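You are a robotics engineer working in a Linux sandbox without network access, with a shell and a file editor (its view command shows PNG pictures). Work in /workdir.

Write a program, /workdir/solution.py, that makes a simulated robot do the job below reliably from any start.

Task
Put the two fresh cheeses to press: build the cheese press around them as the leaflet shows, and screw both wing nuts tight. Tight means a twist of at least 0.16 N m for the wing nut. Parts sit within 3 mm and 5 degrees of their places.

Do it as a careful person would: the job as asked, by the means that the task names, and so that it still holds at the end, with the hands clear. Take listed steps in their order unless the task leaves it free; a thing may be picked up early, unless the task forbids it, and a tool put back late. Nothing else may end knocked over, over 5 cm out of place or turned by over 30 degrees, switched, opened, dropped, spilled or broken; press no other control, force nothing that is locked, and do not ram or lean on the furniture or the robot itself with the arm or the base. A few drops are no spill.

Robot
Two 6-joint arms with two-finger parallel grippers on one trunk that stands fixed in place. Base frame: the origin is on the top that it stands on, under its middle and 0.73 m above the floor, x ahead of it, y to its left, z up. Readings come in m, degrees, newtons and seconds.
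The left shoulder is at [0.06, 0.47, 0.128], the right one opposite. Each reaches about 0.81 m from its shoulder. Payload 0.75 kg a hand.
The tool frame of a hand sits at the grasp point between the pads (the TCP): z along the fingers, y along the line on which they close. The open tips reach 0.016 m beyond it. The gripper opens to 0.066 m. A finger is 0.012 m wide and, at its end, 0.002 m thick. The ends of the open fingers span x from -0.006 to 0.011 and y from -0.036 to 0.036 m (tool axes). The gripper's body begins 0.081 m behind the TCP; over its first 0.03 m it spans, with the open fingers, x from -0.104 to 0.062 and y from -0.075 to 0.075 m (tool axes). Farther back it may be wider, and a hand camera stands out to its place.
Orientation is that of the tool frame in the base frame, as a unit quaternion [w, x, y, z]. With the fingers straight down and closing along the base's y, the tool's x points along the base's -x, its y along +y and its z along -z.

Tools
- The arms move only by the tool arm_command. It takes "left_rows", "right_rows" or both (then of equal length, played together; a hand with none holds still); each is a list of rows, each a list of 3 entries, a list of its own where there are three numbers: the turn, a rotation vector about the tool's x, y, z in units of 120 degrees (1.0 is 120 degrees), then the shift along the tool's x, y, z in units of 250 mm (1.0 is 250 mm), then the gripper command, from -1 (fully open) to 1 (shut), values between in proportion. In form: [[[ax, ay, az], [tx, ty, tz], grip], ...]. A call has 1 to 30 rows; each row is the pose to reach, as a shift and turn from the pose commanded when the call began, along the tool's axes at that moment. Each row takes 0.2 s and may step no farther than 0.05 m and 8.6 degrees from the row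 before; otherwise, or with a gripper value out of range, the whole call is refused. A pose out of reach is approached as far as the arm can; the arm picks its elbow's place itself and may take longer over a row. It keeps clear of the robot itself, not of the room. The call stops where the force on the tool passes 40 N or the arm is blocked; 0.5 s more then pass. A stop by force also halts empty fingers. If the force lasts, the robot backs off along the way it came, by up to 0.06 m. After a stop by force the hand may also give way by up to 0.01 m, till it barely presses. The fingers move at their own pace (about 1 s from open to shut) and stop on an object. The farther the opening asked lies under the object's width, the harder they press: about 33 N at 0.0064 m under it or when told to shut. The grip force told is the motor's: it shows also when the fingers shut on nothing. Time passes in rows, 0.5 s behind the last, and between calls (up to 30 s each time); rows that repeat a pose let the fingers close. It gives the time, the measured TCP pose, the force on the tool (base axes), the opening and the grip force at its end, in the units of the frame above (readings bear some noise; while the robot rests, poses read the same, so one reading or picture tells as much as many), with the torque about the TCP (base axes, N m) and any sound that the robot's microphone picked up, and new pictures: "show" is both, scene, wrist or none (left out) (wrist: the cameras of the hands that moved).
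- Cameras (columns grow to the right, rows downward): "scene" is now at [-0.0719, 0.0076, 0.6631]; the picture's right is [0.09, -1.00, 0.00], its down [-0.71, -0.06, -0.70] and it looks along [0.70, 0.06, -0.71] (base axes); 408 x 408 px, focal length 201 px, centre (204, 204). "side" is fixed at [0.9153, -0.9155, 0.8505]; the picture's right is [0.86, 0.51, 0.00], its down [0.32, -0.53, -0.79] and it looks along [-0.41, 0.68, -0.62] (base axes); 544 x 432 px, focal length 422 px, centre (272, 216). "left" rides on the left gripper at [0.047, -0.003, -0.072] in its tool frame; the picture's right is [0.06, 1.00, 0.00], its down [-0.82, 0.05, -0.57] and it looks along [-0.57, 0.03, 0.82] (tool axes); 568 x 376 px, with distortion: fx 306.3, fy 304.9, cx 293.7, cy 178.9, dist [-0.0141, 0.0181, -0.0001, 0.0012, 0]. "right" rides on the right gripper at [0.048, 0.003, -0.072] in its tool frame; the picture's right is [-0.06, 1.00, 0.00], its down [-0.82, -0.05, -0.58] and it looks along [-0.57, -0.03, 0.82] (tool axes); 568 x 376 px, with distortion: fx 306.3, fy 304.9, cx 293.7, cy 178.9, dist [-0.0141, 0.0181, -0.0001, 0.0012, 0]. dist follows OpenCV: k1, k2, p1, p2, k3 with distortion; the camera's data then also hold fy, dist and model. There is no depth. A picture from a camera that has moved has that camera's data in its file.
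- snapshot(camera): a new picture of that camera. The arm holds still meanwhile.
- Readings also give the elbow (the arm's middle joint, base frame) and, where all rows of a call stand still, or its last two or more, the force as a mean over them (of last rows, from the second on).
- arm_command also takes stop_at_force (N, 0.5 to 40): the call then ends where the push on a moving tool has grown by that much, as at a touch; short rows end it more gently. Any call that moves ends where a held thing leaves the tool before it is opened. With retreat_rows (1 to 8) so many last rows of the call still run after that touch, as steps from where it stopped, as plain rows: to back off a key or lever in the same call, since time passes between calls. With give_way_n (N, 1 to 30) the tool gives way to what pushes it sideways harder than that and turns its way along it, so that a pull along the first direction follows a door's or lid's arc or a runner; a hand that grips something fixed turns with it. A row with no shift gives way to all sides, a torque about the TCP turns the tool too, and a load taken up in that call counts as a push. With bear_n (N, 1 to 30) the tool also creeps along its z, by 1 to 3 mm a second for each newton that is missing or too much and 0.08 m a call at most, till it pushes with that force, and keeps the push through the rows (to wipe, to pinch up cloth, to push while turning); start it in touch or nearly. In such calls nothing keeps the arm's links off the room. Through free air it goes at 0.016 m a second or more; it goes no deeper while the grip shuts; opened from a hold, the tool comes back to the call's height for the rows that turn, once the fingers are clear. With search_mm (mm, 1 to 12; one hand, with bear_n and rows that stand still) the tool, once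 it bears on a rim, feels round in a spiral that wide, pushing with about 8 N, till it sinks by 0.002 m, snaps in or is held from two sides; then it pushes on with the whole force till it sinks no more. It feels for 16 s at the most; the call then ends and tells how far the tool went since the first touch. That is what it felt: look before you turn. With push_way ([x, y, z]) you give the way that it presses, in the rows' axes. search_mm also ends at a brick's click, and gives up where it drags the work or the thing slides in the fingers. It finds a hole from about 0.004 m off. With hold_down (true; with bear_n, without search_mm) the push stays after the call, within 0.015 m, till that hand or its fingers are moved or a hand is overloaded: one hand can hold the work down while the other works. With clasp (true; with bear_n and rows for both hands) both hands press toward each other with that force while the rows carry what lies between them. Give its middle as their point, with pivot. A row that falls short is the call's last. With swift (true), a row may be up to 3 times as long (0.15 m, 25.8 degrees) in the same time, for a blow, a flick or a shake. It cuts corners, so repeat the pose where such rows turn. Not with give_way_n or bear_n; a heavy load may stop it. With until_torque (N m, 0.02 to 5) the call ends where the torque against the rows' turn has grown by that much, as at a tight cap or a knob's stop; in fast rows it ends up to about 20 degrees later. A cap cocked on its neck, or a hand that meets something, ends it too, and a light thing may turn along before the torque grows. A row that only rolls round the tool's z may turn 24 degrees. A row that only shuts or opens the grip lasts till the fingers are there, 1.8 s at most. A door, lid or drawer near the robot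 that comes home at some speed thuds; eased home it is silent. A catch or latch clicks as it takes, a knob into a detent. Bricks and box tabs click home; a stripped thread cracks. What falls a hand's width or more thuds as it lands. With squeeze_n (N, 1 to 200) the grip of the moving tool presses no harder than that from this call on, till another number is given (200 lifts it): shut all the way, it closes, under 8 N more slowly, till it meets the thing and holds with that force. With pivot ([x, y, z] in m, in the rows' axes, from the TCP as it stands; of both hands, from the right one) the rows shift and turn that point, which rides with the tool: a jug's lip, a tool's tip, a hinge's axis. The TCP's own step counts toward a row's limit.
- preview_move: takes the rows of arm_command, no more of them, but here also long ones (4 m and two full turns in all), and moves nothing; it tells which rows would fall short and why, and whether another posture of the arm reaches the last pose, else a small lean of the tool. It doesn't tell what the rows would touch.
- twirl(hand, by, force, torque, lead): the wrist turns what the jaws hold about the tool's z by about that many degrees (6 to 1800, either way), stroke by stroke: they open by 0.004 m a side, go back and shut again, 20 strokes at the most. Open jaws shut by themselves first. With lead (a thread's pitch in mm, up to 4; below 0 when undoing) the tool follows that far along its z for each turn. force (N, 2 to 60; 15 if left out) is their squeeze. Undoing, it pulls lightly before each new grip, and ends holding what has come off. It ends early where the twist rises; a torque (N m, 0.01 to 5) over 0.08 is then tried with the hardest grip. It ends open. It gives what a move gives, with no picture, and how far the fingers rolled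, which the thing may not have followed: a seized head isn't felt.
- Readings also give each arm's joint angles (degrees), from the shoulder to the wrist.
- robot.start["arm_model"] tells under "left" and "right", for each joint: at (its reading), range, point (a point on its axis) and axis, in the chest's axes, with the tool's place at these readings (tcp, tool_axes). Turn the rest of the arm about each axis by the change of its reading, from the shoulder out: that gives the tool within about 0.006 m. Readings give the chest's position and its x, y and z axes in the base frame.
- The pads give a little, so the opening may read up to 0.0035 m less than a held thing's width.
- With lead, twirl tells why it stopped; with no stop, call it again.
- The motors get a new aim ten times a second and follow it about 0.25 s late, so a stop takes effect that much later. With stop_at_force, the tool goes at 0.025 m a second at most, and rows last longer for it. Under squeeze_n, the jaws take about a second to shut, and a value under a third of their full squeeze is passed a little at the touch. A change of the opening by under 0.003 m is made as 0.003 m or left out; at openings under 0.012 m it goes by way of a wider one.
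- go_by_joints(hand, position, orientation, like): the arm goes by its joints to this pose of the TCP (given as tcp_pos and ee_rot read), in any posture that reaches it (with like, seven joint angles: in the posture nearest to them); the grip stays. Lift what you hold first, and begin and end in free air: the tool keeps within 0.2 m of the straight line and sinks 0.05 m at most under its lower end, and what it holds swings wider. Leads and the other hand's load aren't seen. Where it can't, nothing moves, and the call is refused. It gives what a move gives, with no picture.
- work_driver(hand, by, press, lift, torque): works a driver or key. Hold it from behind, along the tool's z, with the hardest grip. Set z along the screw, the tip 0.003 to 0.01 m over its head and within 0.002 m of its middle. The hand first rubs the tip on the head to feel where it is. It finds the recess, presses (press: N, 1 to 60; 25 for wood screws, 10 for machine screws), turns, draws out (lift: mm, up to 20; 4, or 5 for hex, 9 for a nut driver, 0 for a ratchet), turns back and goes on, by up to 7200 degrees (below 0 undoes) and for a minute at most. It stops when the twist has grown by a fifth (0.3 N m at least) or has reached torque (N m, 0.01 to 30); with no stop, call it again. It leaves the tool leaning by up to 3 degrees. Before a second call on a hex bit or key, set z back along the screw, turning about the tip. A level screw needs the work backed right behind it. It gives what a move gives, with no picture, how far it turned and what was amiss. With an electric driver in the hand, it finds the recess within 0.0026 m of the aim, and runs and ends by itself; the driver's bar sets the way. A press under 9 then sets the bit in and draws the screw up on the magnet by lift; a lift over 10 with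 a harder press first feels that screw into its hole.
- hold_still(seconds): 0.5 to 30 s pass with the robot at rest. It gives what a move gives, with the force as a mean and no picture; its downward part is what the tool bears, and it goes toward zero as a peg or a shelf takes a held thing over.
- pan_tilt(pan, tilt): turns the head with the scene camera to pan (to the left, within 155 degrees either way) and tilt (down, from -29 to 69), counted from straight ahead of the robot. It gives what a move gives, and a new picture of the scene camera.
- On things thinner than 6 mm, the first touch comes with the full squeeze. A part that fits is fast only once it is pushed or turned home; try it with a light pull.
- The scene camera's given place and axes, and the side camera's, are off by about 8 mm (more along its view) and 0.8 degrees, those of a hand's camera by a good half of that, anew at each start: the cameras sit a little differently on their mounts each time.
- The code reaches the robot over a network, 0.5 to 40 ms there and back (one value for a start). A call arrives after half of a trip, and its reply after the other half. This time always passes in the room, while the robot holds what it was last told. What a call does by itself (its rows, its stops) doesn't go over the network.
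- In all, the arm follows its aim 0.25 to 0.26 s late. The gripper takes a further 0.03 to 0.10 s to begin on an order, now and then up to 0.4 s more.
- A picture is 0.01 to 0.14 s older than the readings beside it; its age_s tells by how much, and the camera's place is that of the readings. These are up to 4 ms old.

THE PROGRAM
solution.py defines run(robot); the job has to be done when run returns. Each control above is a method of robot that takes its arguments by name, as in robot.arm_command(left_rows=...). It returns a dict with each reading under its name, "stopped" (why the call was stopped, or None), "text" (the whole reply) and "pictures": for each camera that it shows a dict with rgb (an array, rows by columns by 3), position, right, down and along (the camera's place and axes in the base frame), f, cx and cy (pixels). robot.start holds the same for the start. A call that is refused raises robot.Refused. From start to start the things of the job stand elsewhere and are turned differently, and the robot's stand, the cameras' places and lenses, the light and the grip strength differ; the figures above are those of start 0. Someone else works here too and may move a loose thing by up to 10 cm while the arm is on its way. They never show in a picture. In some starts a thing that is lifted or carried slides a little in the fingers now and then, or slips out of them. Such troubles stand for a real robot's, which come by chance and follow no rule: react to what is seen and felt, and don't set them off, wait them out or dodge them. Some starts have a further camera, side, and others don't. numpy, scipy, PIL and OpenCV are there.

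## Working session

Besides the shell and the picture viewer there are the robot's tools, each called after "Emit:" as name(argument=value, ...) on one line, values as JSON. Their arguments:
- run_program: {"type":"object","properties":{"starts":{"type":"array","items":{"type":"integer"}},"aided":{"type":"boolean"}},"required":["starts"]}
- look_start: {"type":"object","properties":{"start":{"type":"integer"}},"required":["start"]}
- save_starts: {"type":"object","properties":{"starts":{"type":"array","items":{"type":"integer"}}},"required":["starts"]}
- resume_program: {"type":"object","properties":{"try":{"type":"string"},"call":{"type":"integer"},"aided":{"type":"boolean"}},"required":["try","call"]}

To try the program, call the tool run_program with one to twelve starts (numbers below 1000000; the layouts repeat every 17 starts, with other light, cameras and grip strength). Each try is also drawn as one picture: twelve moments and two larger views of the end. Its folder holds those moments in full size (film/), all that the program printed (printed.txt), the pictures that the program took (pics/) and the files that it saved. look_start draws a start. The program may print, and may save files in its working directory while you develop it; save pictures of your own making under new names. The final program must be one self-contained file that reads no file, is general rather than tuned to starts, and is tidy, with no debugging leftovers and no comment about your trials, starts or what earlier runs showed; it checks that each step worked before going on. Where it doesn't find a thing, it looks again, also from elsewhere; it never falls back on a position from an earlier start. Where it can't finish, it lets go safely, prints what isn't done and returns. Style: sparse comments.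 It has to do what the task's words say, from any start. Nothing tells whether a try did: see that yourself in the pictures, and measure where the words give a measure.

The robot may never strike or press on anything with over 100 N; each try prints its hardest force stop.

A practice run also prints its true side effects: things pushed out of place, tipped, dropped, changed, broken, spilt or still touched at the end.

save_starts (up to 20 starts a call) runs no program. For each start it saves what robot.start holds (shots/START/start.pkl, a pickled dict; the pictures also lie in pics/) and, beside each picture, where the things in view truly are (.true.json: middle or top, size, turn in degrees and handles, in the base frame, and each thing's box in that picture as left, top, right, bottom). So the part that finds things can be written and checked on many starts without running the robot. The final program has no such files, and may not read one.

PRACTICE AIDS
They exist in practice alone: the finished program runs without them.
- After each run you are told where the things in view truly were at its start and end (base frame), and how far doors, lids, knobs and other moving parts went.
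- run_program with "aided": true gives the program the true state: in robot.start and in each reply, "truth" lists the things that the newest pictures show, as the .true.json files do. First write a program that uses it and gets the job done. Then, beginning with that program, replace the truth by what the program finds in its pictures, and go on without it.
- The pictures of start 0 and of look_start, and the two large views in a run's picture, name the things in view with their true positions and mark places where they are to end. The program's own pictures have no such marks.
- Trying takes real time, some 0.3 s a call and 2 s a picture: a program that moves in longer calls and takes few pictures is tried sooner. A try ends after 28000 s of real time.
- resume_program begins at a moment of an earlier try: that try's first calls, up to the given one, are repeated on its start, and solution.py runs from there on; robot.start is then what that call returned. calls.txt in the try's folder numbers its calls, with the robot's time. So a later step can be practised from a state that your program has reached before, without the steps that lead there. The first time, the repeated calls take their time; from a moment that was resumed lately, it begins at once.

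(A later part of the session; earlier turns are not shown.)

```bash
cd /workdir/dev; cat src/g_motion.py src/h_look.py src/h_seek.py
```

```text
# ---------------------------------------------------------------- moving

FAST, SLOW, CREEP = 36, 12, 4  # mm in a row
FAR = 0.03


def through(*postures):
    return np.vstack([postures[0]] + [np.linspace(a, b, int(norm((b - a) * [2, 2, 2, 1, 1, 0.5]) / 3) + 2)[1:]
                                      for a, b in zip(postures, postures[1:])])


def strides(path):
    """The lengths of a path's steps in mm; a turn of the tool by a degree counts as five."""
    tools = [links(q)[2] for q in path]
    steps = np.array([step_to(A, B) for A, B in zip(tools, tools[1:])])
    return np.maximum(np.linalg.norm(steps[:, :3], axis=1), 5 * np.linalg.norm(steps[:, 3:], axis=1))


def apart(these, those):
    return (np.linalg.norm(these[..., None, :3] - those[:, :3], axis=-1)
            - these[..., None, 3] - those[:, 3]).min(-1)


class Robot:
    """Moves the arms among the things that are believed to be there."""

    def __init__(self, controls):
        self.controls, self.things = controls, []
        self.arms = self.left, self.right = [Arm(side, controls.start) for side in SHOULDERS]

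    def other(self, arm):
        return self.right if arm is self.left else self.left

    def held(self, arm):
        return [thing for thing in self.things if thing.parent is arm]

    def call(self, control, moving, **arguments):
        try:
            reply = getattr(self.controls, control)(**arguments)
        except self.controls.Refused as refusal:
            reply = self.controls.hold_still(seconds=0.5)
            reply["stopped"] = f"a move was refused ({refusal})"
        for arm in self.arms:
            arm.read(reply)
            if reply["stopped"] and arm in moving:
                arm.aim = arm.q
        return reply

    def jump(self, arm, q):
        """Goes to a posture by the joints, after which the commanded pose is known for certain."""
        T = shifted(links(q)[2], arm.shoulder)
        arm.aim = q
        self.call("go_by_joints", [arm], hand=arm.side, position=T[:3, 3].tolist(),
                  orientation=np.roll(Rotation.from_matrix(T[:3, :3]).as_quat(), 1).tolist(),
                  like=np.insert(q * JOINT_SIGNS[arm.side], 2, 0).tolist())

    def send(self, aims, show="none", **options):
        count = max(len(these) for these in aims.values())
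        size = int(np.ceil(count / np.ceil(count / 24)))
        for start in range(0, count, size):
            rows = {arm.side + "_rows": arm.rows(these[start:start + size])
                    for arm, these in aims.items()}
            reply = self.call("arm_command", aims, show=show if start + size >= count else "none",
                              **rows, **options)
            if reply["stopped"]:
                raise Trouble(reply["stopped"])
        return reply

    def follow(self, paths, pace, free=True, show="none"):
        """Plays paths of equal length together; `free` tells that nothing will be touched."""
        paths = {arm: np.vstack([arm.q, path]) for arm, path in paths.items()}
        along = np.r_[0, np.cumsum(np.max([strides(path) for path in paths.values()], axis=0) + 1e-6)]
        count = int(along[-1] / pace) + 3
        speeds = np.minimum(np.minimum(np.arange(count), np.arange(count)[::-1]) + 1, 3)
        at = np.cumsum(speeds) / speeds.sum() * along[-1]
        reply = self.send({arm: arm.aims(np.array([np.interp(at, along, q) for q in path.T]).T, free)
                           for arm, path in paths.items()}, show)
        for arm, path in paths.items():
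            if free:
                arm.learn_lag(path[0], path[-1])
        return reply

    def slide(self, arm, T, pace=SLOW, **options):
        """Takes the tool along a straight line."""
        return self.follow({arm: [arm.reach(P) for P in between(arm.pose(), T)]}, pace, **options)

    def settle(self, arm, T, aside, up):
        """Comes to rest within some mm of T, trying again while friction leaves the tool too far off."""
        for attempt in range(8):
            miss = step_to(arm.pose(), T)
            if max(norm(miss[:2]) / aside, abs(miss[2]) / up, norm(miss[3:]) / aside) < 1 + attempt / 6:
                break
            self.slide(arm, T)

    def set_jaws(self, arms, opening, squeeze=200):
        for arm in arms:
            arm.opening = opening
        return self.send({arm: [arm.aim] * 3 for arm in arms}, squeeze_n=squeeze)

    def gaps(self, these, skip=()):
        """How far each ball is from the table and from the things, up to FAR."""
        points, gap = these[..., :3], these[..., 2].copy()
        for thing in self.things:
            if thing not in skip and not thing.lost:
                local = apply(inv(thing.pose()), points)
                near = (np.abs(local) - thing.kind.half).max(-1) < these[..., 3] + FAR
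                if near.any():
                    gap[near] = np.minimum(gap[near], thing.kind.distance(local[near]))
        return np.minimum(gap - these[..., 3], FAR)

    def room(self, arm, path, opening, target=None):
        """The arm's clearance at each posture. Its fingers may touch the target."""
        held, tools = self.held(arm), [arm.pose(q) for q in path]
        ends = [moved_balls(T, FINGER_BALLS) for T in jaw_poses(np.eye(4), opening)]
        ends = np.vstack(ends + [moved_balls(t.local, t.kind.balls) for t in held if t is not target])
        body = np.array([np.vstack([arm.limb(q), moved_balls(T, PALM_BALLS)]) for q, T in zip(path, tools)])
        tall = np.vstack([t.points() for t in self.things if t not in held and not t.lost])
        tall = np.array([apply(inv(T), tall[tall[:, 2] > 0.03]) for T in tools])
        near = np.linalg.norm(tall + Z * 0.1, axis=2) < 0.15
        palm = np.full(near.shape, FAR)
        palm[near] = PALM.distance(tall[near])
        return np.min([self.gaps(body, held).min(1) - 3 * MM, palm.min(1) - 2 * MM,
                       self.gaps(np.array([moved_balls(T, ends) for T in tools]), held + [target]).min(1)],
                      axis=0)

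    def elbow_room(self, arm, path, coming=()):
        """How far, less a margin, the arm keeps from the other one as that is now and is going to be."""
        def body(a, q):
            return np.vstack([a.limb(q), moved_balls(a.pose(q), HAND_BALLS)])
        other = self.other(arm)
        return apart(np.array([body(arm, q) for q in path]),
                     np.vstack([body(other, q) for q in (other.q, *coming)])).min(1) - 0.02

    def exits(self, arm, q):
        """Short ways that lead up and away from a posture, with their lengths."""
        tool, ways = arm.pose(q), [(0, [q])]
        for height in (0.04, 0.09, 0.15):
            ways.append((height + 0.01, [q, np.maximum(q - [0, 150 * height, 0, 0, 0, 0], JOINT_LOW)]))
            with suppress(Trouble):
                ways.append((height, [q] + [arm.reach(T) for T in between(tool, shifted(tool, Z * height))]))
        return ways

    def route(self, arm, goal):
        """A path to a posture that keeps clear of everything, the other arm included."""
        draws = np.random.default_rng(0)
        pairs = sorted(product(self.exits(arm, arm.q), self.exits(arm, goal)), key=lambda p: p[0][0] + p[1][0])
        ways = [out + back[::-1] for (_, out), (_, back) in pairs]
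        for (_, out), (_, back) in pairs * 2:
            detour = (out[-1] + back[-1]) / 2 + draws.normal([0, -15, 0, 0, 0, 0], [12, 12, 15, 15, 15, 25])
            ways.append(out + [detour.clip(JOINT_LOW, JOINT_HIGH)] + back[::-1])
        best = (0, None)
        for count, way in enumerate(ways):
            path = through(*way)
            room = np.minimum(self.room(arm, path, arm.width), self.elbow_room(arm, path))
            along = np.r_[0, np.cumsum(strides(path))] * MM
            eased = np.minimum(room[0] + along / 15, room[-1] + (along[-1] - along) / 15) - 3 * MM
            best = max(best, (room[room < eased].min(initial=FAR), path), key=first)
            if best[0] > max(0.02 - count * 0.3 * MM, 0.006):
                return best[1]
        raise Trouble("no way is free")

    def travel(self, arm, goal, **options):
        return self.follow({arm: self.route(arm, goal)}, FAST, **options)


# ---------------------------------------------------------------- looking

# Tool poses of the right arm for a survey: x, y, z, azimuth and lean.
SURVEY = [(0.55, -0.45, 0.28, -120, -30), (0.32, -0.35, 0.26, 0, -15), (0.32, -0.12, 0.26, 0, 0),
          (0.42, -0.15, 0.25, 70, 0), (0.55, -0.25, 0.28, 180, -30), (0.5, -0.55, 0.28, 90, 0),
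          (0.35, -0.55, 0.28, 60, 0)]
PARKED = np.array([0, -15, 100, 0, 90, 0])
LEAST = 0.42  # the merit from which on a fit is trusted


def strain(q):
    """Grows as a posture nears the joints' limits, and as the arm straightens and so gets shaky."""
    limits = np.maximum(1 - np.minimum(q - JOINT_LOW, JOINT_HIGH - q) / 12, 0)
    return (limits ** 2).sum(-1) + (np.maximum(80 - q[..., 2], 0) / 33) ** 2


class Observer(Robot):
    """Keeps the belief up to date from the hands' cameras."""

    def __init__(self, controls):
        super().__init__(controls)
        self.belief = Belief()
        for arm in self.arms:
            self.belief.reset(arm, np.diag(ARM_DOUBT ** 2))

    def add(self, kind, T, cov):
        self.things.append(Thing(kind, T))
        self.belief.reset(self.things[-1], cov)
        return self.things[-1]

    def put(self, thing, parent, T, cov):
        """From now on the thing is believed to be at T and to move with its parent."""
        thing.parent, thing.local = parent, inv(parent.pose()) @ T if parent else T
        self.belief.reset(thing, cov)

    def all_of(self, kind):
        return [thing for thing in self.things if thing.kind is kind]

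    def scenery(self, but=None):
        return [(t.kind, t.pose()) for t in self.things if t is not but and t.kind is not UNSEEN and not t.lost]

    def travel(self, arm, goal, **options):
        self.belief.loosen(arm, np.diag(ARM_DRIFT ** 2))
        return super().travel(arm, goal, **options)

    def park(self, arm):
        if np.abs(arm.q - PARKED).max() > 2:
            self.travel(arm, PARKED)

    def view(self, arm, reply=None):
        reply = reply or self.send({arm: [arm.aim]}, show="wrist")
        return View(reply["pictures"][arm.side], arm, self.other(arm))

    def study(self, view, slack=0.12, skip=None):
        """Fits the things in a view, the large ones first."""
        fits = {}
        for thing in sorted(self.things, key=lambda t: -t.kind.radius):
            if thing is not skip and not thing.lost and thing.kind not in (LEAFLET, PEGS, UNSEEN):
                if view.sees(thing.points()).mean() > 0.12:
                    fits[thing] = self.belief.observe(view, thing, self.scenery(thing), LEAST, slack)
        return fits

    def track(self, views, thing, wide):
        """Follows a thing that may have moved by as much as `wide`; gives the merit of its fit."""
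        for view in views:
            self.study(view, skip=thing)
        scenery, T, near = self.scenery(thing), thing.pose(), doubt(0.7, 0.7, 0.7, 0.7)
        fits = [Fit(views, thing.kind, T, cov, scenery)
                for cov in (near, block_diag(wide[:3, :3], near[3:, 3:]), wide)]
        best = max(fits, key=lambda fit: fit.merit - 0.05 * fits.index(fit))
        if best is not fits[0] and best.merit > LEAST:
            note("      shifted", thing.kind.name, np.array([f.merit for f in fits]) * 100, step_to(T, best.pose))
            self.put(thing, thing.parent, best.pose, doubt(1, 1, 1.5, 1.5))
        fits = [self.belief.observe(view, thing, scenery, LEAST) for view in views]
        return max(fit.merit * fit.taken for fit in fits)

    def vantage(self, arm, points, but=None, unlike=(), coming=()):
        """The posture from which the arm's camera best sees these points, and from a new side."""
        centre, scenery, options = points.mean(0), self.scenery(but), []
        sides = [view.camera()[:3, 3] - centre for view in unlike]
        for azimuth, pitch, distance in product(range(0, 360, 20), (15, 40, 65), (0.18, 0.24, 0.32)):
            q = arm.solve(arm.facing(centre, azimuth, pitch, distance))
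            if q is not None:
                novelty = min([angle(arm.camera(q)[:3, 3] - centre, side) for side in sides], default=90)
                options.append((strain(q) / 2 + distance / 0.08 + (max(70 - novelty, 0) / 30) ** 2
                                + abs(pitch - 45) / 50 + norm(q - arm.q) / 300, q))
        found = []
        for cost, q in sorted(options, key=first):
            if len(found) > 2 and cost > sorted(option[0] for option in found)[2]:
                break
            if min(self.room(arm, [q], arm.width)[0], self.elbow_room(arm, [q], coming)[0]) > 0.015:
                seen = Sight(arm, q, self.other(arm)).sees(points, scenery).mean()
                if seen > 0.15:
                    found.append((cost + 7 * (1 - seen), q))
        for _, q in sorted(found, key=first)[:3]:
            with suppress(Trouble):
                self.route(arm, q)
                return q
        return None

    def behold(self, arm, points, **options):
        """A view of these points, if the arm can get one."""
        q = self.vantage(arm, points, **options)
        return [] if q is None else [self.view(arm, self.travel(arm, q, show="wrist"))]

    def survey(self, arm):
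        side, views = 1 if arm is self.right else -1, []
        for x, y, z, azimuth, lean in SURVEY:
            q = arm.reach(pointing((x, side * y, z), side * azimuth, lean))
            views.append(self.view(arm, self.travel(arm, q, show="wrist")))
        self.park(arm)
        return views


# ---------------------------------------------------------------- finding

CELL = 0.003
GRID = np.moveaxis(np.mgrid[0.2:0.82:CELL, -0.75:0.75:CELL, 0:1], 0, -1)[:, :, 0]
TABLE = (GRID[..., 0] > 0.27) & (GRID[..., 0] < 0.78) & (np.abs(GRID[..., 1]) < 0.64)
PARTS = [PAN, BAR, HOOP, HOOP, CHEESE, CHEESE, FOLLOWER, FOLLOWER, SPRING, SPRING, COLLAR, COLLAR, NUT, NUT]


def stencil(kind, yaw):
    """A filter that answers to the part's footprint on another colour."""
    body, reach = kind.solids[0], int(kind.radius / CELL) + 6
    cells = np.moveaxis(np.mgrid[-reach:reach + 1, -reach:reach + 1, 0:1], 0, -1)[:, :, 0] * CELL
    depth = body.depth(cells @ turn(Z * yaw) + body.centre)
    inside, around = depth < 0, (depth > 0.003) & (depth < 0.015)
    return inside / inside.sum() - around / around.sum()


class Finder(Observer):
    """Finds parts by their colour and makes sure of them by their edges."""

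    def rating(self, fit, but=None):
        """How well a fit agrees with the pictures, less what it floats or sinks into other things."""
        gap = self.gaps(moved_balls(fit.pose, fit.kind.balls), [but] + self.all_of(PEGS)).min()
        twin = any(norm((t.pose() - fit.pose)[:3, 3]) < 1.5 * t.kind.half.min()
                   for t in self.all_of(fit.kind) if t is not but)
        return fit.merit + 0.3 * fit.contrast - max(abs(gap) / MM - 2, 0) * 0.03 - twin

    def ground(self, places, but):
        """The places lifted onto what is known to lie there."""
        heights = np.zeros(len(places))
        for kind, T in self.scenery(but):
            if kind in (TRAY, BASE, PAN):
                near = np.linalg.norm(places - T[:3, 3], axis=1) < kind.radius + 0.02
                eye = T[:3, 3] * [1, 1, 0] + Z * 20
                rays = (places[near] - eye) @ T[:3, :3]
                top = 20 * (1 - kind.solids[0].entry(apply(inv(T), eye), rays))
                heights[near] = np.maximum(heights[near], top)
        return places + np.outer(heights, Z)

    def sightings(self, kind, views, region, but=None):
        """Places on the ground, with headings, where the views show a patch like the part."""
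        places, scenery = self.ground(GRID[region], but), self.scenery(but)
        points = places + Z * (kind.solids[0].centre[2] - kind.corners[:, 2].min())
        shades = np.array([view.shades(kind.skin, points) for view in views])
        if kind in (TRAY, BASE):
            shades = 0.35 * shades + 0.65 * (1 - np.array([view.shades("table", points) for view in views]))
        some = shades.max(0) > 0.3
        alike, weights = [(k, T) for k, T in scenery if k.skin in PALE and kind.skin in PALE], []
        for view in views:
            rays = points[some] - view.camera()[:3, 3]
            seen = view.sees(points[some], scenery) & view.sees(points[some] + unit(rays) * 0.03, alike)
            weights.append(seen / (rays ** 2).sum(1))
        votes, cells = np.zeros(region.shape, np.float32), tuple(np.argwhere(region)[some].T)
        votes[cells] = (weights * shades[:, some]).sum(0) / (np.sum(weights, 0) + 4)
        yaws = range(0, 180, 4) if kind.radius > 0.05 else [0]
        answers = np.array([cv2.filter2D(votes, -1, stencil(kind, yaw), borderType=cv2.BORDER_CONSTANT)[region]
                            for yaw in yaws])
        best, found = answers.max(0), []
        while len(found) < 5 and best.max() > 0.04:
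            i = best.argmax()
            note("   sighting", kind.name, places[i] / MM, best[i])
            found.append((places[i], yaws[answers[:, i].argmax()]))
            best[np.linalg.norm((places - places[i])[:, :2], axis=1) < 1.5 * kind.half[:2].min() + 0.01] = 0
        return found

    def identify(self, kind, views, place, yaw, but):
        """The best fit of a part that lies level or leans at a place."""
        scenery, points = self.scenery(but), apply(kind.resting(place, 0, yaw), kind.balls[:, :3])
        views = sorted(views, key=lambda v: -v.sees(points, scenery).mean() / norm(v.camera()[:3, 3] - place))[:4]
        large, fits = kind.radius > 0.05, []
        for tilt in kind.tilts:
            for turned_by in [0] if large or not (tilt % 180 or kind.spin) else range(0, 360, 30):
                T = kind.resting(place, tilt, yaw + turned_by)
                if not any(likeness(kind, T, S) for S, _ in fits):
                    fits.append((T, Fit(views, kind, T, doubt(5, 0.5, 0.5, 3 if large else 12), scenery)))
        level = sorted([(self.rating(fit, but), fit) for _, fit in fits], key=first, reverse=True)
        starts = [fit.pose for rating, fit in level[:3] if rating > max(0.3, level[0][0] - 0.2)]
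        if 0.2 < level[0][0] < 0.75 and not large:
            starts += [kind.resting(place * [1, 1, 0.5], 25, way) for way in range(0, 360, 60)]
        leaning = [Fit(views, kind, T, doubt(4, 4, 4 if large else 12, 2 if large else 10), scenery) for T in starts]
        rating, best = max(level[:1] + [(self.rating(fit, but) - 0.03, fit) for fit in leaning], key=first)
        again = Fit(views, kind, best.pose, doubt(1.5, 1, 2, 2), scenery)
        return max((rating, best), (self.rating(again, but) - 0.03, again), key=first)

    def find(self, kind, views, region, but=None):
        """The pose of a part that is not yet known, or None."""
        found = [(0.5, None)]
        for place, yaw in self.sightings(kind, views, region, but):
            rating, fit = self.identify(kind, views, place, yaw, but)
            note("   candidate", kind.name, fit.pose[:3, 3] / MM, angle(fit.pose[:3, 2], Z), fit.merit, fit.contrast, rating)
            found.append((rating, fit.pose))
            if rating > 0.7:
                break
        return max(found, key=first)[1]

    def lay(self, thing, T):
        """Believes a thing to lie at T, on whatever is under it."""
        def gap():
            return self.gaps(moved_balls(thing.pose(), thing.kind.balls), others).min() / MM
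        others = [t for t in self.things if t.kind is not TRAY or t is thing]
        self.put(thing, None, T, doubt(2, 1.5, 2, 2))
        tilt = angle(T[:3, 2], Z)
        if min(tilt, 180 - tilt) < 3 and abs(gap()) < 3:
            thing.local = turned(T, turn_onto(T[:3, 2], Z * np.sign(T[2, 2])), T[:3, 3])
            self.put(thing, None, shifted(thing.local, -Z * gap() * MM), doubt(2, 0.4, 0.5, 2))
        elif abs(gap()) < 3:
            self.put(thing, None, shifted(T, -Z * gap() * MM / 2), doubt(2, 0.8, 2, 2))

    def calibrate(self, views):
        """Finds the trays and the base in rough views, and with them the errors of the arms."""
        def support(kind, T):
            fits = [Fit([view], kind, T, doubt(20, 10, 3, 5), []) for view in views]
            return sum(fit.merit + fit.contrast for fit in fits)
        for slacks in ((8, 5), (5, 3, 1.5)):
            self.things = []
            for kind, count in ((TRAY, 2), (BASE, 1)):
                for place, yaw in self.sightings(kind, views, TABLE)[:count]:
                    poses = [kind.resting(place * [1, 1, 0], 0, yaw + quarter) for quarter in (0, 90)]
                    self.add(kind, max(poses, key=lambda T: support(kind, T)), doubt(15, 0.3, 0.1, 5))
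            for slack, view in product(slacks, views):
                self.study(view, slack)

    def recognise(self, views):
        """Maps the table from a survey."""
        def add_best(kind, fits):
            self.add(kind, max(fits, key=lambda fit: fit.merit + 0.3 * fit.contrast).pose, doubt(1, 1, 1, 1))
        self.calibrate(views)
        add_best(LEAFLET, [Fit(views, LEAFLET_FACE, flat(0.2, y), doubt(25, 0.5, 0.3, 6), [])
                           for y in np.arange(-0.15, 0.16, 0.06)])
        for kinds, slack in ((PARTS[:8], 0.6), (PARTS[8:], 0.12)):
            for kind in kinds:
                T = self.find(kind, views, TABLE)
                if T is not None:
                    self.lay(self.add(kind, T, doubt(2, 2, 2, 2)), T)
            for view in views:
                self.study(view, slack)
        add_best(PEGS, [Fit(views, PEGS, T, doubt(0.5, 0.3, 0.1, 0.2), self.scenery())
                        for tray in self.all_of(TRAY) for T in spun(tray.pose(), 180)])

    def search(self, kind, around, thing=None):
        """Looks for a part in ever wider circles, from ever new sides."""
        views = []
        for radius in (0.14, 0.2, 0.35, 2):
            ring_of_places = around * [1, 1, 0] + ring(min(radius * 0.6, 0.2) / MM, 20, n=12)
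            for arm in sorted(self.arms, key=lambda arm: norm(arm.shoulder - around)):
                for _ in range(2):
                    if radius < 1 and (radius > 0.15 or len(views) < 2):
                        self.park(self.other(arm))
                        views += self.behold(arm, ring_of_places, but=thing, unlike=views)
                if radius > 1:
                    views += self.survey(arm)
            for view in views:
                self.study(view, skip=thing)
            T = views and self.find(kind, views, np.linalg.norm((GRID - around)[..., :2], axis=2) < radius, thing)
            if T is not None and len(T):
                thing = thing or self.add(kind, T, doubt(2, 2, 2, 2))
                self.lay(thing, T)
                return self.track(views[-3:], thing, doubt(2, 1, 2, 2))
        raise Stuck(f"a {kind.name} is nowhere to be seen")
```

```bash
cd /workdir/dev; cat src/i_grip.py src/i_handle.py src/j_press.py
```

```text
# ---------------------------------------------------------------- choosing grips

class Grip:
    """How a part is held: the middle of the contact, its width, how far the tips reach past it and how
    much wider the jaws open (all mm), and the squeeze (N). The jaws close along the part's y as turned
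    by `facing`. The tool may lean about that line, and twist off it."""

    def __init__(self, point, width, depth, play, squeeze, facing=(0, 0, 0), leans=range(-130, 131, 10),
                 twists=(0,), cost=0):
        self.point, self.width, self.axes = np.array(point) * MM, width * MM, turn(facing)
        self.contact = PAD - Z * depth * MM
        self.opening, self.squeeze = min((width + play) * MM, FULL_OPENING), squeeze
        self.holds = [(self, self.tool(lean, twist), cost + abs(twist) / 15) for lean in leans for twist in twists]

    def tool(self, lean, twist):
        deeper = Z * self.width / 2 * abs(np.sin(np.radians(twist)))
        return pose(self.point, self.axes @ turn(Y * (180 - lean)) @ turn(X * twist)) @ pose(deeper - self.contact)

    def fits(self, width):
        return 0.5 * self.width < width < self.width + 6 * MM


UPPER_HALF, ALL_ROUND, TWISTS = range(-60, 61, 10), range(-180, 180, 15), (0, -12, 12, -24, 24)
WING_ACROSS = rotvec(turn(Y * 31) @ turn(Z * 90))
GRIPS = {
    PAN: [Grip((x, y, 3), 3, 4, 18, 200, leans=UPPER_HALF, cost=abs(x) / 25)
          for x in (0, -25, 25) for y in (-43.5, 43.5)],
    HOOP: [Grip((0, 0, 12), 60, 5, 6, 12), Grip((0, 28.6, 18), 2.8, 4, 18, 12, leans=UPPER_HALF, cost=3)],
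    CHEESE: [Grip((0, 0, 6), 50.8, 3, 15, 4), Grip((0, 0, 6), 50.8, 3, 7, 4, cost=1)],
    FOLLOWER: [Grip((0, 0, 9), 18, 5, 14, 20), Grip((0, 0, -13.5), 52, 3, 14, 20, leans=ALL_ROUND, cost=3)],
    BAR: [Grip((x, 0, 1), 30, 4, play, 40, leans=UPPER_HALF, twists=TWISTS, cost=abs(x) / 25 + (play < 20) / 2)
          for x in (0, -20, 20) for play in (20, 10)],
    SPRING: [Grip((0, 0, 3), 19.4, 4, 16, 12), Grip((0, 0, 6), 19.4, 2.5, 7, 12, twists=TWISTS, cost=1)],
    COLLAR: [Grip((0, 0, 1.5), 24, 2, 16, 25), Grip((0, 0, 1.5), 24, 2, 7, 25, twists=TWISTS, cost=1)],
    NUT: [Grip((0, 0, 5), 40, 4, 14, 25, Z * 90, twists=TWISTS),
          Grip((0, 0, 5), 40, 3, 7, 25, Z * 90, twists=TWISTS, cost=0.7),
          Grip((13, 0, 1.5), 11.5, 3, 10, 25, WING_ACROSS, twists=TWISTS + (-36, 36), cost=1.5)],
}


def backed(tool, distance):
    return tool @ pose(-Z * distance)


def awkwardness(arm, tools, rise, fine):
    """What it costs to hold the tool in these poses and to raise it from there; for fine work its
    camera should look down."""
    lean, pitch = [np.degrees(np.arccos(np.clip(-tools[..., 2, :3] @ axis, -1, 1)))
                   for axis in (Z, arm.mount[:3, 2])]
    cost = (np.maximum(strain(arm.postures(tools)), strain(arm.postures(pose(Z * rise) @ tools)))
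            + (lean / 50) ** 2 + fine * (np.maximum(pitch - 45, 0) / 15) ** 2)
    return np.where((lean < 95) & np.isfinite(cost), cost, np.inf)


class Choices:
    """What it costs some arms to have some holds on a part in some places, each of them a list of poses.

    Checking the clearance takes long, so that share of a cost is only added on demand.
    """

    def __init__(self, robot, thing, arms, holds, places, rise=0.015, fine=False):
        self.robot, self.thing, self.places, self.rise = robot, thing, places, rise
        self.keys = [(arm, grip, G) for arm in arms for grip, G, _ in holds]
        relative = np.array([G for _, G, _ in holds])[:, None]
        hands = np.array([np.vstack([apply(T, JAW.corners) for T in jaw_poses(np.eye(4), grip.opening)]).T
                          for grip, _, _ in holds])
        self.costs = np.empty((len(places), len(self.keys), len(places[0])), np.float32)
        for costs, poses in zip(self.costs, places):
            tools = np.array(poses) @ relative
            above = (tools[..., 2, :3] @ hands).min(-1) + tools[..., 2, 3] - apply(poses[0], thing.kind.corners)[:, 2].min()
            extra = np.where(above > 0, [[cost] for _, _, cost in holds], np.inf)
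            costs[:] = np.vstack([awkwardness(arm, tools, rise, fine) + extra for arm in arms])
        self.least, self.checked = self.costs.min(2), np.zeros(self.costs.shape, bool)

    def pose(self, place, key):
        return self.places[place][self.costs[place, key].argmin()]

    def check(self, place, key):
        """Completes the least cost for a place and a key; tells whether that was still to do."""
        place %= len(self.places)
        entry = place, key, self.costs[place, key].argmin()
        if self.checked[entry]:
            return False
        arm, grip, G = self.keys[key]
        tool, room, lies = self.pose(place, key) @ G, np.zeros(1), self.thing.local
        if self.thing.parent is None:
            self.thing.local = self.pose(place, key)
        with suppress(Trouble):
            way = [arm.reach(T) for T in (tool, shifted(tool, Z * self.rise), backed(tool, 0.02),
                                          backed(tool, 0.045), backed(tool, 0.07))]
            room = self.robot.room(arm, way, grip.opening, self.thing).clip(max=0.02) / MM
        self.thing.local = lies
        self.costs[entry] += (2 / (room + 1) - 2 / 21).sum() if room.min() > 0.3 else np.inf
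        self.checked[entry], self.least[place, key] = True, self.costs[place, key].min()
        return True


def cheapest(*legs, limit=np.inf):
    """The cost, place and first key of the best plan. The choices of a leg must share their key."""
    for _ in range(4000):
        sums = [sum(choices.least for choices in leg) for leg in legs]
        total = sum(costs.min(1) for costs in sums)
        place = total.argmin()
        keys = [costs[place % len(costs)].argmin() for costs in sums]
        if total[place] >= limit:
            break
        if not any(choices.check(place, key) for leg, key in zip(legs, keys) for choices in leg):
            return float(total[place]), place, keys[0]
    return np.inf, None, None




# ---------------------------------------------------------------- handling

def sliding(tool, twist=0):
    """How a held part may shift between the pads."""
    R = block_diag(tool[:3, :3], tool[:3, :3])
    return R @ np.diag(np.square([3, 0.4, 4, 1.5 + twist, 8 + twist / 2, 2 + twist / 2])) @ R.T


class Handler(Finder):
    """Picks parts up and puts them down."""

    def choices(self, thing, places, *options):
        """The choices for taking hold of a part anew."""
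        holds = [hold for grip in GRIPS[thing.kind] for hold in grip.holds]
        return Choices(self, thing, self.arms, holds, places, *options)

    def as_held(self, thing, places, *options):
        """The choices for a part that stays in the hand as it is."""
        arm = thing.parent
        return Choices(self, thing, [arm], [(arm.grip, inv(thing.local), 0)], places, *options)

    def rests(self, thing):
        """The places where a part could lie in the open, on the table or on a tray."""
        kind, found = thing.kind, []
        spots = self.ground(np.array(list(product(np.arange(0.24, 0.63, 0.048), np.arange(-0.48, 0.49, 0.048), [0]))), thing)
        for tilt in kind.tilts[:1 + (angle(thing.pose()[:3, 2], Z) > 50)]:
            half = np.abs(kind.corners @ turn(X * tilt).T).max(0)[:2] + 0.012
            patch = np.array(list(product(*[np.linspace(-h, h, int(h / 0.005) + 2) for h in half], [0.006])))
            for yaw in range(0, 360, 45) if tilt else range(0, kind.spin or 1, 30):
                points = spots[:, None] + patch @ turn(Z * yaw).T
                level = np.abs(self.gaps(np.pad(points, ((0, 0), (0, 0), (0, 1))), [thing]) - 0.006) < 1.5 * MM
                free = (level & (np.abs(points) < [0.66, 0.53, 0.02]).all(2)).all(1)
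                found += [likenesses(kind, kind.resting(spot, tilt, yaw)) for spot in spots[free]]
        if not found:
            raise Trouble(f"there is no room to put the {kind.name} down")
        return found[::len(found) // 700 + 1]

    def plan(self, thing, seat):
        """The arm, grip and tool pose to pick a part up with, and whether it can go straight to its seat."""
        here = self.choices(thing, [likenesses(thing.kind, thing.pose())])
        there = self.choices(thing, [seat.goals()], seat.rise, True)
        cost, _, key = cheapest((here, there))
        straight = True
        note("   direct", cost, key is not None and here.keys[key][0].side)
        if cost > 7:
            rests = self.choices(thing, self.rests(thing))
            for legs in ([(here, rests), (rests, there)], [(here, rests)])[:1 + (key is None)]:
                staged = cheapest(*legs, limit=cost - 2)
                if staged[2] is not None:
                    key, straight = staged[2], False
                    note("   staged", staged[0], here.keys[key][0].side, len(legs), rests.pose(*staged[1:])[:3, 3] / MM)
                    break
        if key is None:
            raise Trouble(f"no hand can get at the {thing.kind.name}")
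        arm, grip, G = here.keys[key]
        return arm, grip, inv(thing.pose()) @ here.pose(0, key) @ G, straight

    def approach(self, arm, thing, grip, G):
        """Brings the open jaws around a part; G is the tool's pose in the part's frame."""
        arm.grip, planned = grip, thing.pose()
        self.set_jaws([arm], grip.opening)
        reply = self.travel(arm, arm.reach(backed(planned @ G, 0.07)), show="wrist")
        for back in (0.03, 0):
            merit = self.track([self.view(arm, reply)], thing, doubt(5, 1, 2, 6))
            note("   approach %.2f" % merit, step_to(planned, thing.pose()))
            if merit < LEAST:
                raise Lost(thing)
            if norm((thing.pose() - planned)[:3, 3]) > 6 * MM:
                raise Trouble(f"the {thing.kind.name} has moved")
            reply = self.slide(arm, backed(thing.pose() @ G, back), show="wrist" if back else "none")
        if (inv(arm.pose()) @ thing.pose() @ G)[2, 3] > 6 * MM:
            raise Lost(thing)
        self.settle(arm, thing.pose() @ G, 1.2, 1)

    def pick(self, arm, thing, grip, G):
        self.approach(arm, thing, grip, G)
        self.set_jaws([arm], 0, grip.squeeze)
        note("   width %.1f" % (arm.width / MM))
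        if not grip.fits(arm.width):
            raise Lost(thing)
        local = inv(arm.pose()) @ thing.pose()
        contact = apply(local @ G, grip.contact)
        local = shifted(turned(local, turn_onto((local @ G)[:3, 1], Y), contact), -Y * contact[1])
        self.put(thing, arm, arm.pose() @ local, np.diag(np.square([1.5, 0.5, 1.5, 3, 3, 3])))
        self.slide(arm, shifted(arm.pose(), Z * 0.015), CREEP, free=False)
        self.check_hold(arm, thing, self.slide(arm, shifted(arm.pose(), Z * 0.03), show="wrist"))
        note("   picked", step_to(local, thing.local))

    def check_hold(self, arm, thing, reply):
        if not arm.grip.fits(arm.width):
            raise Lost(thing)
        view = self.view(arm, reply)
        self.belief.loosen(thing, doubt(0.5, 0.5, 1, 1))
        merit = self.track([view], thing, sliding(arm.pose()))
        note("   hold %.2f" % merit)
        return view

    def release(self, arm, thing):
        """Lets go and backs off; gives the views on the way."""
        self.set_jaws([arm], arm.grip.opening)
        self.put(thing, None, thing.pose(), doubt(2, 2, 2, 2))
        return [self.view(arm, self.slide(arm, backed(arm.pose(), back), show="wrist")) for back in (0.03, 0.04)]

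    def insert(self, arm, thing, seat):
        """Lowers a held part into its seat while the other arm watches, hopping until it enters."""
        goals, watcher = self.as_held(thing, [seat.goals()], seat.rise, True), self.other(arm)
        if cheapest([goals])[2] is None:
            raise Trouble(f"the {thing.kind.name} cannot be put in as it is held")
        variant = inv(seat.pose()) @ shifted(goals.pose(0, 0), -Z * seat.drop)

        def tool(height):
            return shifted(seat.pose() @ variant, Z * height) @ inv(thing.local)

        def look():
            for view in [self.view(a) for a in eyes]:
                fits = self.study(view)
                note("      look", view.arm.side, {t.kind.name[-4:]: round(float(f.merit), 2) * (1 if f.taken else -1) for t, f in fits.items() if t is thing or t.chain()[-1].kind is BASE}, step_to(seat.pose() @ variant, thing.pose()) - np.r_[0, 0, seat.entry / MM, 0, 0, 0])

        own = self.check_hold(arm, thing, self.travel(arm, arm.reach(tool(seat.entry + 0.02)), show="wrist"))
        self.slide(arm, tool(seat.entry + 7 * MM))
        coming = [arm.reach(T) for T in (tool(seat.drop), backed(tool(seat.drop), 0.07))]
        views = self.behold(watcher, thing.points(), but=thing, unlike=[own], coming=coming)
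        eyes = [arm] + [view.arm for view in views]
        for view in views + [self.view(arm)]:
            fits = self.study(view)
            note("      look", view.arm.side, {t.kind.name[-4:]: round(float(f.merit), 2) * (1 if f.taken else -1) for t, f in fits.items() if t is thing or t.chain()[-1].kind is BASE}, step_to(seat.pose() @ variant, thing.pose()) - np.r_[0, 0, seat.entry / MM, 0, 0, 0])
        inside = max(seat.entry - 3 * MM, min(seat.entry / 2, 1.6 * MM))
        for attempt in range(12):
            self.settle(arm, tool(seat.entry + 3.5 * MM), seat.play / 2, 2)
            note("   hover", step_to(seat.pose() @ variant, thing.pose()) - np.r_[0, 0, seat.entry / MM, 0, 0, 0], arm.q.round())
            for push in (0, 2 * MM):
                self.slide(arm, tool(inside - 2 * MM - push), 2, free=False)
                if seat.misfit(thing.pose())[1] < inside - 0.5 * MM:
                    break
            note("   probe", push, step_to(seat.pose() @ variant, thing.pose()) - np.r_[0, 0, seat.entry / MM, 0, 0, 0])
            self.belief.loosen(thing, doubt(1, 1, 2, 1))
            self.belief.loosen(seat.parent.thing.chain()[-1], doubt(0.7, 0.05, 0.05, 0.4))
            look()
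            aside, height = seat.misfit(thing.pose())
            note("   aside %.1f above %.1f" % (aside / MM, (height - inside) / MM))
            if height < inside and aside < (seat.play + 1.2) * MM:
                break
            self.slide(arm, tool(seat.entry + 6 * MM))
        else:
            raise Trouble(f"the {thing.kind.name} does not go in")
        if inside - seat.drop > 3 * MM:
            self.slide(arm, tool(seat.drop), CREEP, free=False)
            note("   down ", step_to(seat.pose() @ variant, thing.pose()))
        views = self.release(arm, thing)
        self.confirm(thing, seat, variant, views + [self.view(a) for a in eyes[1:]])

    def confirm(self, thing, seat, variant, views):
        """Takes a part as seated unless the views show it better somewhere else."""
        self.put(thing, None, seat.pose() @ variant, doubt(2, 2, 2, 2))
        self.belief.loosen(seat.parent.thing.chain()[-1], doubt(0.7, 0.05, 0.05, 0.4))
        for view in views:
            self.study(view, skip=thing)
        T, scenery = seat.pose() @ variant, self.scenery(thing)
        snug = doubt(seat.play * 0.7, 0.15, 0.15, 5 if thing.kind is NUT else 0.4)
        home = Fit(views, thing.kind, T, snug, scenery)
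        astray = Fit(views, thing.kind, shifted(T, Z * seat.entry / 2), doubt(2, seat.entry / MM / 2 + 1, 4, 2), scenery)
        best = astray if astray.merit > home.merit + 0.05 else home
        aside, height = seat.misfit(best.pose)
        note("   confirm %.2f %.2f aside %.1f height %.1f" % (home.merit, astray.merit, aside / MM, height / MM), step_to(T, home.pose), step_to(T, astray.pose))
        if best.merit < LEAST * 0.8:
            raise Lost(thing)
        shade = 4 * (thing.kind is CHEESE)  # its rim is hard to see in the hoop
        if aside > (seat.play + 1.2 + shade) * MM or height > (1.8 + shade) * MM:
            self.put(thing, None, best.pose, doubt(1, 1, 1, 1))
            raise Trouble(f"the {thing.kind.name} is not in its seat")
        self.put(thing, seat.parent.thing, T, snug)
        for view in views:
            self.belief.observe(view, thing, scenery, LEAST)
        seat.thing = thing

    def staging(self, thing, seat):
        """Where to put a held part down so that it can best be taken on to its seat."""
        places = self.rests(thing)
        now, later = self.as_held(thing, places), self.choices(thing, places)
        now.least += np.array([[angle(poses[0][:3, 2], Z) % 180 / 90] for poses in places])
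        for legs in ([(now,), (later, self.choices(thing, [seat.goals()], seat.rise, True))], [(now,)]):
            place = cheapest(*legs)[1]
            if place is not None:
                return now.pose(place, 0)
        raise Trouble(f"the {thing.kind.name} cannot be put down as it is held")

    def set_down(self, arm, thing, seat):
        T = self.staging(thing, seat)
        self.check_hold(arm, thing, self.travel(arm, arm.reach(shifted(T, Z * 0.03) @ inv(thing.local)), show="wrist"))
        self.slide(arm, shifted(T, Z * 4 * MM) @ inv(thing.local))
        self.slide(arm, T @ inv(thing.local), 2, free=False)
        views = self.release(arm, thing)
        self.lay(thing, pose(thing.pose()[:3, 3] * [1, 1, 0] + T[:3, 3] * Z, T[:3, :3]))
        merit = self.track(views, thing, doubt(4, 1, 5, 8))
        note("   set down %.2f" % merit, T[:3, 3] / MM, step_to(T, thing.pose()))
        if merit < LEAST:
            raise Lost(thing)

    def install(self, thing, seat):
        """Takes a part to its seat or, if one grip cannot do that, a stage nearer to it."""
        arm, grip, G, straight = self.plan(thing, seat)
        self.park(self.other(arm))
        self.pick(arm, thing, grip, G)
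        if straight:
            self.insert(arm, thing, seat)
        else:
            self.set_down(arm, thing, seat)

    def withdraw(self, arm):
        """Takes a hand up into free air."""
        T = arm.pose()
        if T[2, 3] < 0.22:
            if not self.held(arm):
                self.set_jaws([arm], max(arm.width, arm.grip.opening if arm.grip else 0))
                self.slide(arm, backed(T, 0.03), free=False)
            self.slide(arm, shifted(arm.pose(), Z * min(0.22 - T[2, 3], 0.1)), free=False)
        self.jump(arm, np.maximum(arm.q - [0, 2, 0, 0, 0, 0], JOINT_LOW))

    def recover(self, trouble):
        """Frees both hands after a step that failed, and finds again what was lost."""
        note("   RECOVER", trouble)
        if isinstance(trouble, Lost):
            trouble.thing.lost = True
        for arm in self.arms:
            for thing in self.held(arm):
                if not arm.grip.fits(arm.width):
                    self.put(thing, None, thing.pose(), doubt(9, 9, 9, 9))
                    thing.lost = True
            self.withdraw(arm)
        for arm in self.arms:
            for thing in self.held(arm):
                self.park(self.other(arm))
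                self.set_down(arm, thing, next(seat for seat in self.seats if seat.thing is None))
        for thing in self.things:
            if thing.lost:
                self.search(thing.kind, thing.pose()[:3, 3], thing)
                thing.lost = False




# ---------------------------------------------------------------- the press

class Seat:
    """Where a part belongs in the part of its parent seat (x to the left, z up), how high above that it
    enters its guide, how high above it is let go, and its play (all mm)."""

    def __init__(self, kind, parent=None, x=0, z=0, entry=0, drop=0, play=0):
        self.kind, self.parent, self.local, self.thing = kind, parent, flat(x * MM, 0, z * MM), None
        self.entry, self.drop, self.rise, self.play = entry * MM, drop * MM, (entry - drop + 5) * MM, play

    def frame(self):
        T = self.thing.pose()
        return flat(*T[:3, 3], 90 + wrap(heading(T[:3, 0]) - 90, 180) * bool(self.kind.spin))

    def pose(self):
        return self.parent.frame() @ self.local

    def misfit(self, T):
        """How far a part at T is beside this seat, and how far the highest bit of its foot is above it."""
        goal = self.pose()
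        aside = norm((T - goal)[:2, 3])
        if self.kind.radius > 0.05:
            aside += abs(np.radians(wrap(heading(T[:3, 0]) - heading(goal[:3, 0]), 180))) * self.kind.half[0] / 2
        foot = self.kind.half[:2] if self.kind is not NUT else np.full(2, 4 * MM)
        return aside, (T - goal)[2, 3] + norm(T[2, :2] * foot)

    def goals(self):
        T = shifted(self.pose(), Z * self.drop)
        return spun(T, 15) if self.kind is NUT else likenesses(self.kind, T)


def leaflet():
    """The seats in the order in which they are to be filled."""
    base = Seat(BASE)
    pan = Seat(PAN, base, 0, 27, 4, 0, 1)
    hoops = [Seat(HOOP, pan, x, 19, 4, 0, 1.6) for x in (-DISC_X, DISC_X)]
    return [base, pan, *hoops,
            *[Seat(CHEESE, hoop, 0, -5, 44, 31, 1.4) for hoop in hoops],
            *[Seat(FOLLOWER, hoop, 0, 28, 14, 0, 1.2) for hoop in hoops],
            Seat(BAR, base, 0, 101, 68.5, 0, 0.7),
            *[Seat(kind, base, x, z, entry, 0, play) for kind, z, entry, play in (
                (SPRING, 125, 50.5, 1.6), (COLLAR, 145, 20.5, 0.8), (NUT, 169, 2.5, 0.8)) for x in (ROD_X, -ROD_X)]]


ROD_GRIPS = [Grip((x, 0, 132), 7.8, 14, 32, 25) for x in (-ROD_X, ROD_X)]


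class Builder(Handler):
    def __init__(self, controls):
        super().__init__(controls)
        self.seats = leaflet()

    def base_places(self, base):
        """Places for the base from which each arm can work on one rod from above, the best first."""
        around = np.vstack([t.points() for t in self.things if t is not base])
        around, options = around[around[:, 2] < 0.04], []
        for x, y, yaw in product(np.arange(0.33, 0.48, 0.01), np.arange(-0.1, 0.11, 0.01), range(60, 121, 5)):
            T = flat(x, y, 0, yaw)
            far = max(norm((apply(T, X * side * ROD_X * MM) - arm.shoulder)[:2])
                      for side, arm in zip((1, -1), self.arms))
            gap = (np.abs(apply(inv(T), around)[:, :2]) - BASE.half[:2]).max(1).min()
            if far < 0.546 and gap > 0.008:
                cost = (0.02 / gap) ** 2 + (y / 0.06) ** 2 + ((yaw - 90) / 25) ** 2 + 0.02 / (0.555 - far)
                options.append((cost, min(likenesses(BASE, T), key=lambda S: angle(S[:3, 0], base.pose()[:3, 0]))))
        return [T for _, T in sorted(options, key=first)]

    def carriage(self, base, goal):
        """Poses that take the base up and over to a place, clear of all else."""
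        T, load = base.pose(), [t for t in self.things if base in t.chain()]
        for lift, aside in product((0.03, 0.05, 0.075), (None, 0, 0.03)):
            stops = [T] + ([] if aside is None else [pose(T[:3, 3] + X * aside, goal[:3, :3])]) + [goal]
            stops = [shifted(S, Z * lift) for S in stops]
            way = [S for A, B in zip(stops, stops[1:]) for S in between(A, B)]
            if self.gaps(np.array([moved_balls(S, BASE.balls) for S in way]), load).min() > 0.008:
                return between(T, stops[0]) + way
        raise Trouble("the base cannot be carried to its place")

    def rod_hold(self, arm, base, way):
        """The best grip on the rod that ends nearer to this arm. The rod turns between the pads."""
        grip = min(ROD_GRIPS, key=lambda g: norm(apply(way[-1], g.point) - arm.shoulder))
        tools = np.array([[pointing(apply(T, grip.point), azimuth, lean) @ pose(-grip.contact)
                           for azimuth, lean in product(range(0, 360, 15), range(0, 80, 10))] for T in way])
        costs = awkwardness(arm, tools, 0, False).max(0)
        ends = [Choices(self, base, [arm], [(grip, inv(way[i]) @ tool, cost) for tool, cost in zip(tools[i], costs)],
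                        [[way[i]]], 0) for i in (0, -1)]
        cost, _, key = cheapest(ends)
        if key is None:
            raise Trouble("a rod of the base is out of reach")
        note("   rod", arm.side, cost)
        return ends[0].keys[key][1:]

    def carry(self, base, goal):
        way = [base.pose()] + self.carriage(base, goal) + [goal]
        plans = {arm: self.rod_hold(arm, base, way) for arm in self.arms}
        for arm, (grip, G) in plans.items():
            self.approach(arm, base, grip, G)
        self.set_jaws(self.arms, 0, ROD_GRIPS[0].squeeze)
        note("   widths", [arm.width for arm in self.arms])
        for poses, pace in ((way[1:-1] + [shifted(goal, Z * 0.012)], SLOW), ([shifted(goal, -Z * 0.002)], CREEP)):
            self.follow({arm: [arm.reach(pose(apply(T, grip.point), (base.pose() @ G)[:3, :3]) @ pose(-grip.contact))
                               for T in poses] for arm, (grip, G) in plans.items()}, pace, free=False)
        rods = [apply(arm.pose(), grip.contact) for arm, (grip, _) in plans.items()]
        note("   rods", [(p - apply(goal, grip.point)) / MM for p, (grip, G) in zip(rods, plans.values())])
        self.set_jaws(self.arms, ROD_GRIPS[0].opening)
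        self.put(base, None, goal, doubt(4, 0.2, 0.1, 2))
        for arm in self.arms:
            self.study(self.view(arm, self.slide(arm, backed(arm.pose(), 0.07), show="wrist")))
        note("   base", step_to(goal, base.pose()))

    def advance(self, seat):
        loose = [t for t in self.all_of(seat.kind) if t.parent is None]
        if not loose:
            self.search(seat.kind, np.array([0.5, 0, 0]))
        elif seat.kind is BASE:
            self.carry(loose[0], self.base_places(loose[0])[0])
            seat.thing = loose[0]
        else:
            self.install(min(loose, key=lambda t: norm(t.pose()[:3, 3] - seat.pose()[:3, 3])), seat)

    def persist(self, step, done, what):
        """Repeats a step until it is done, clearing up after each mishap."""
        trouble = None
        for _ in range(10):
            try:
                if trouble:
                    self.recover(trouble)
                trouble = None
                step()
            except Trouble as mishap:
                trouble = mishap
            if done() and not trouble:
                return
        raise Stuck(f"could not {what} ({trouble})")

    def fill(self, seat):
        self.persist(lambda: self.advance(seat), lambda: seat.thing, f"put a {seat.kind.name} in its place")

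    def build(self):
        for seat in self.seats:
            if seat.thing is None:
                self.fill(seat)
```

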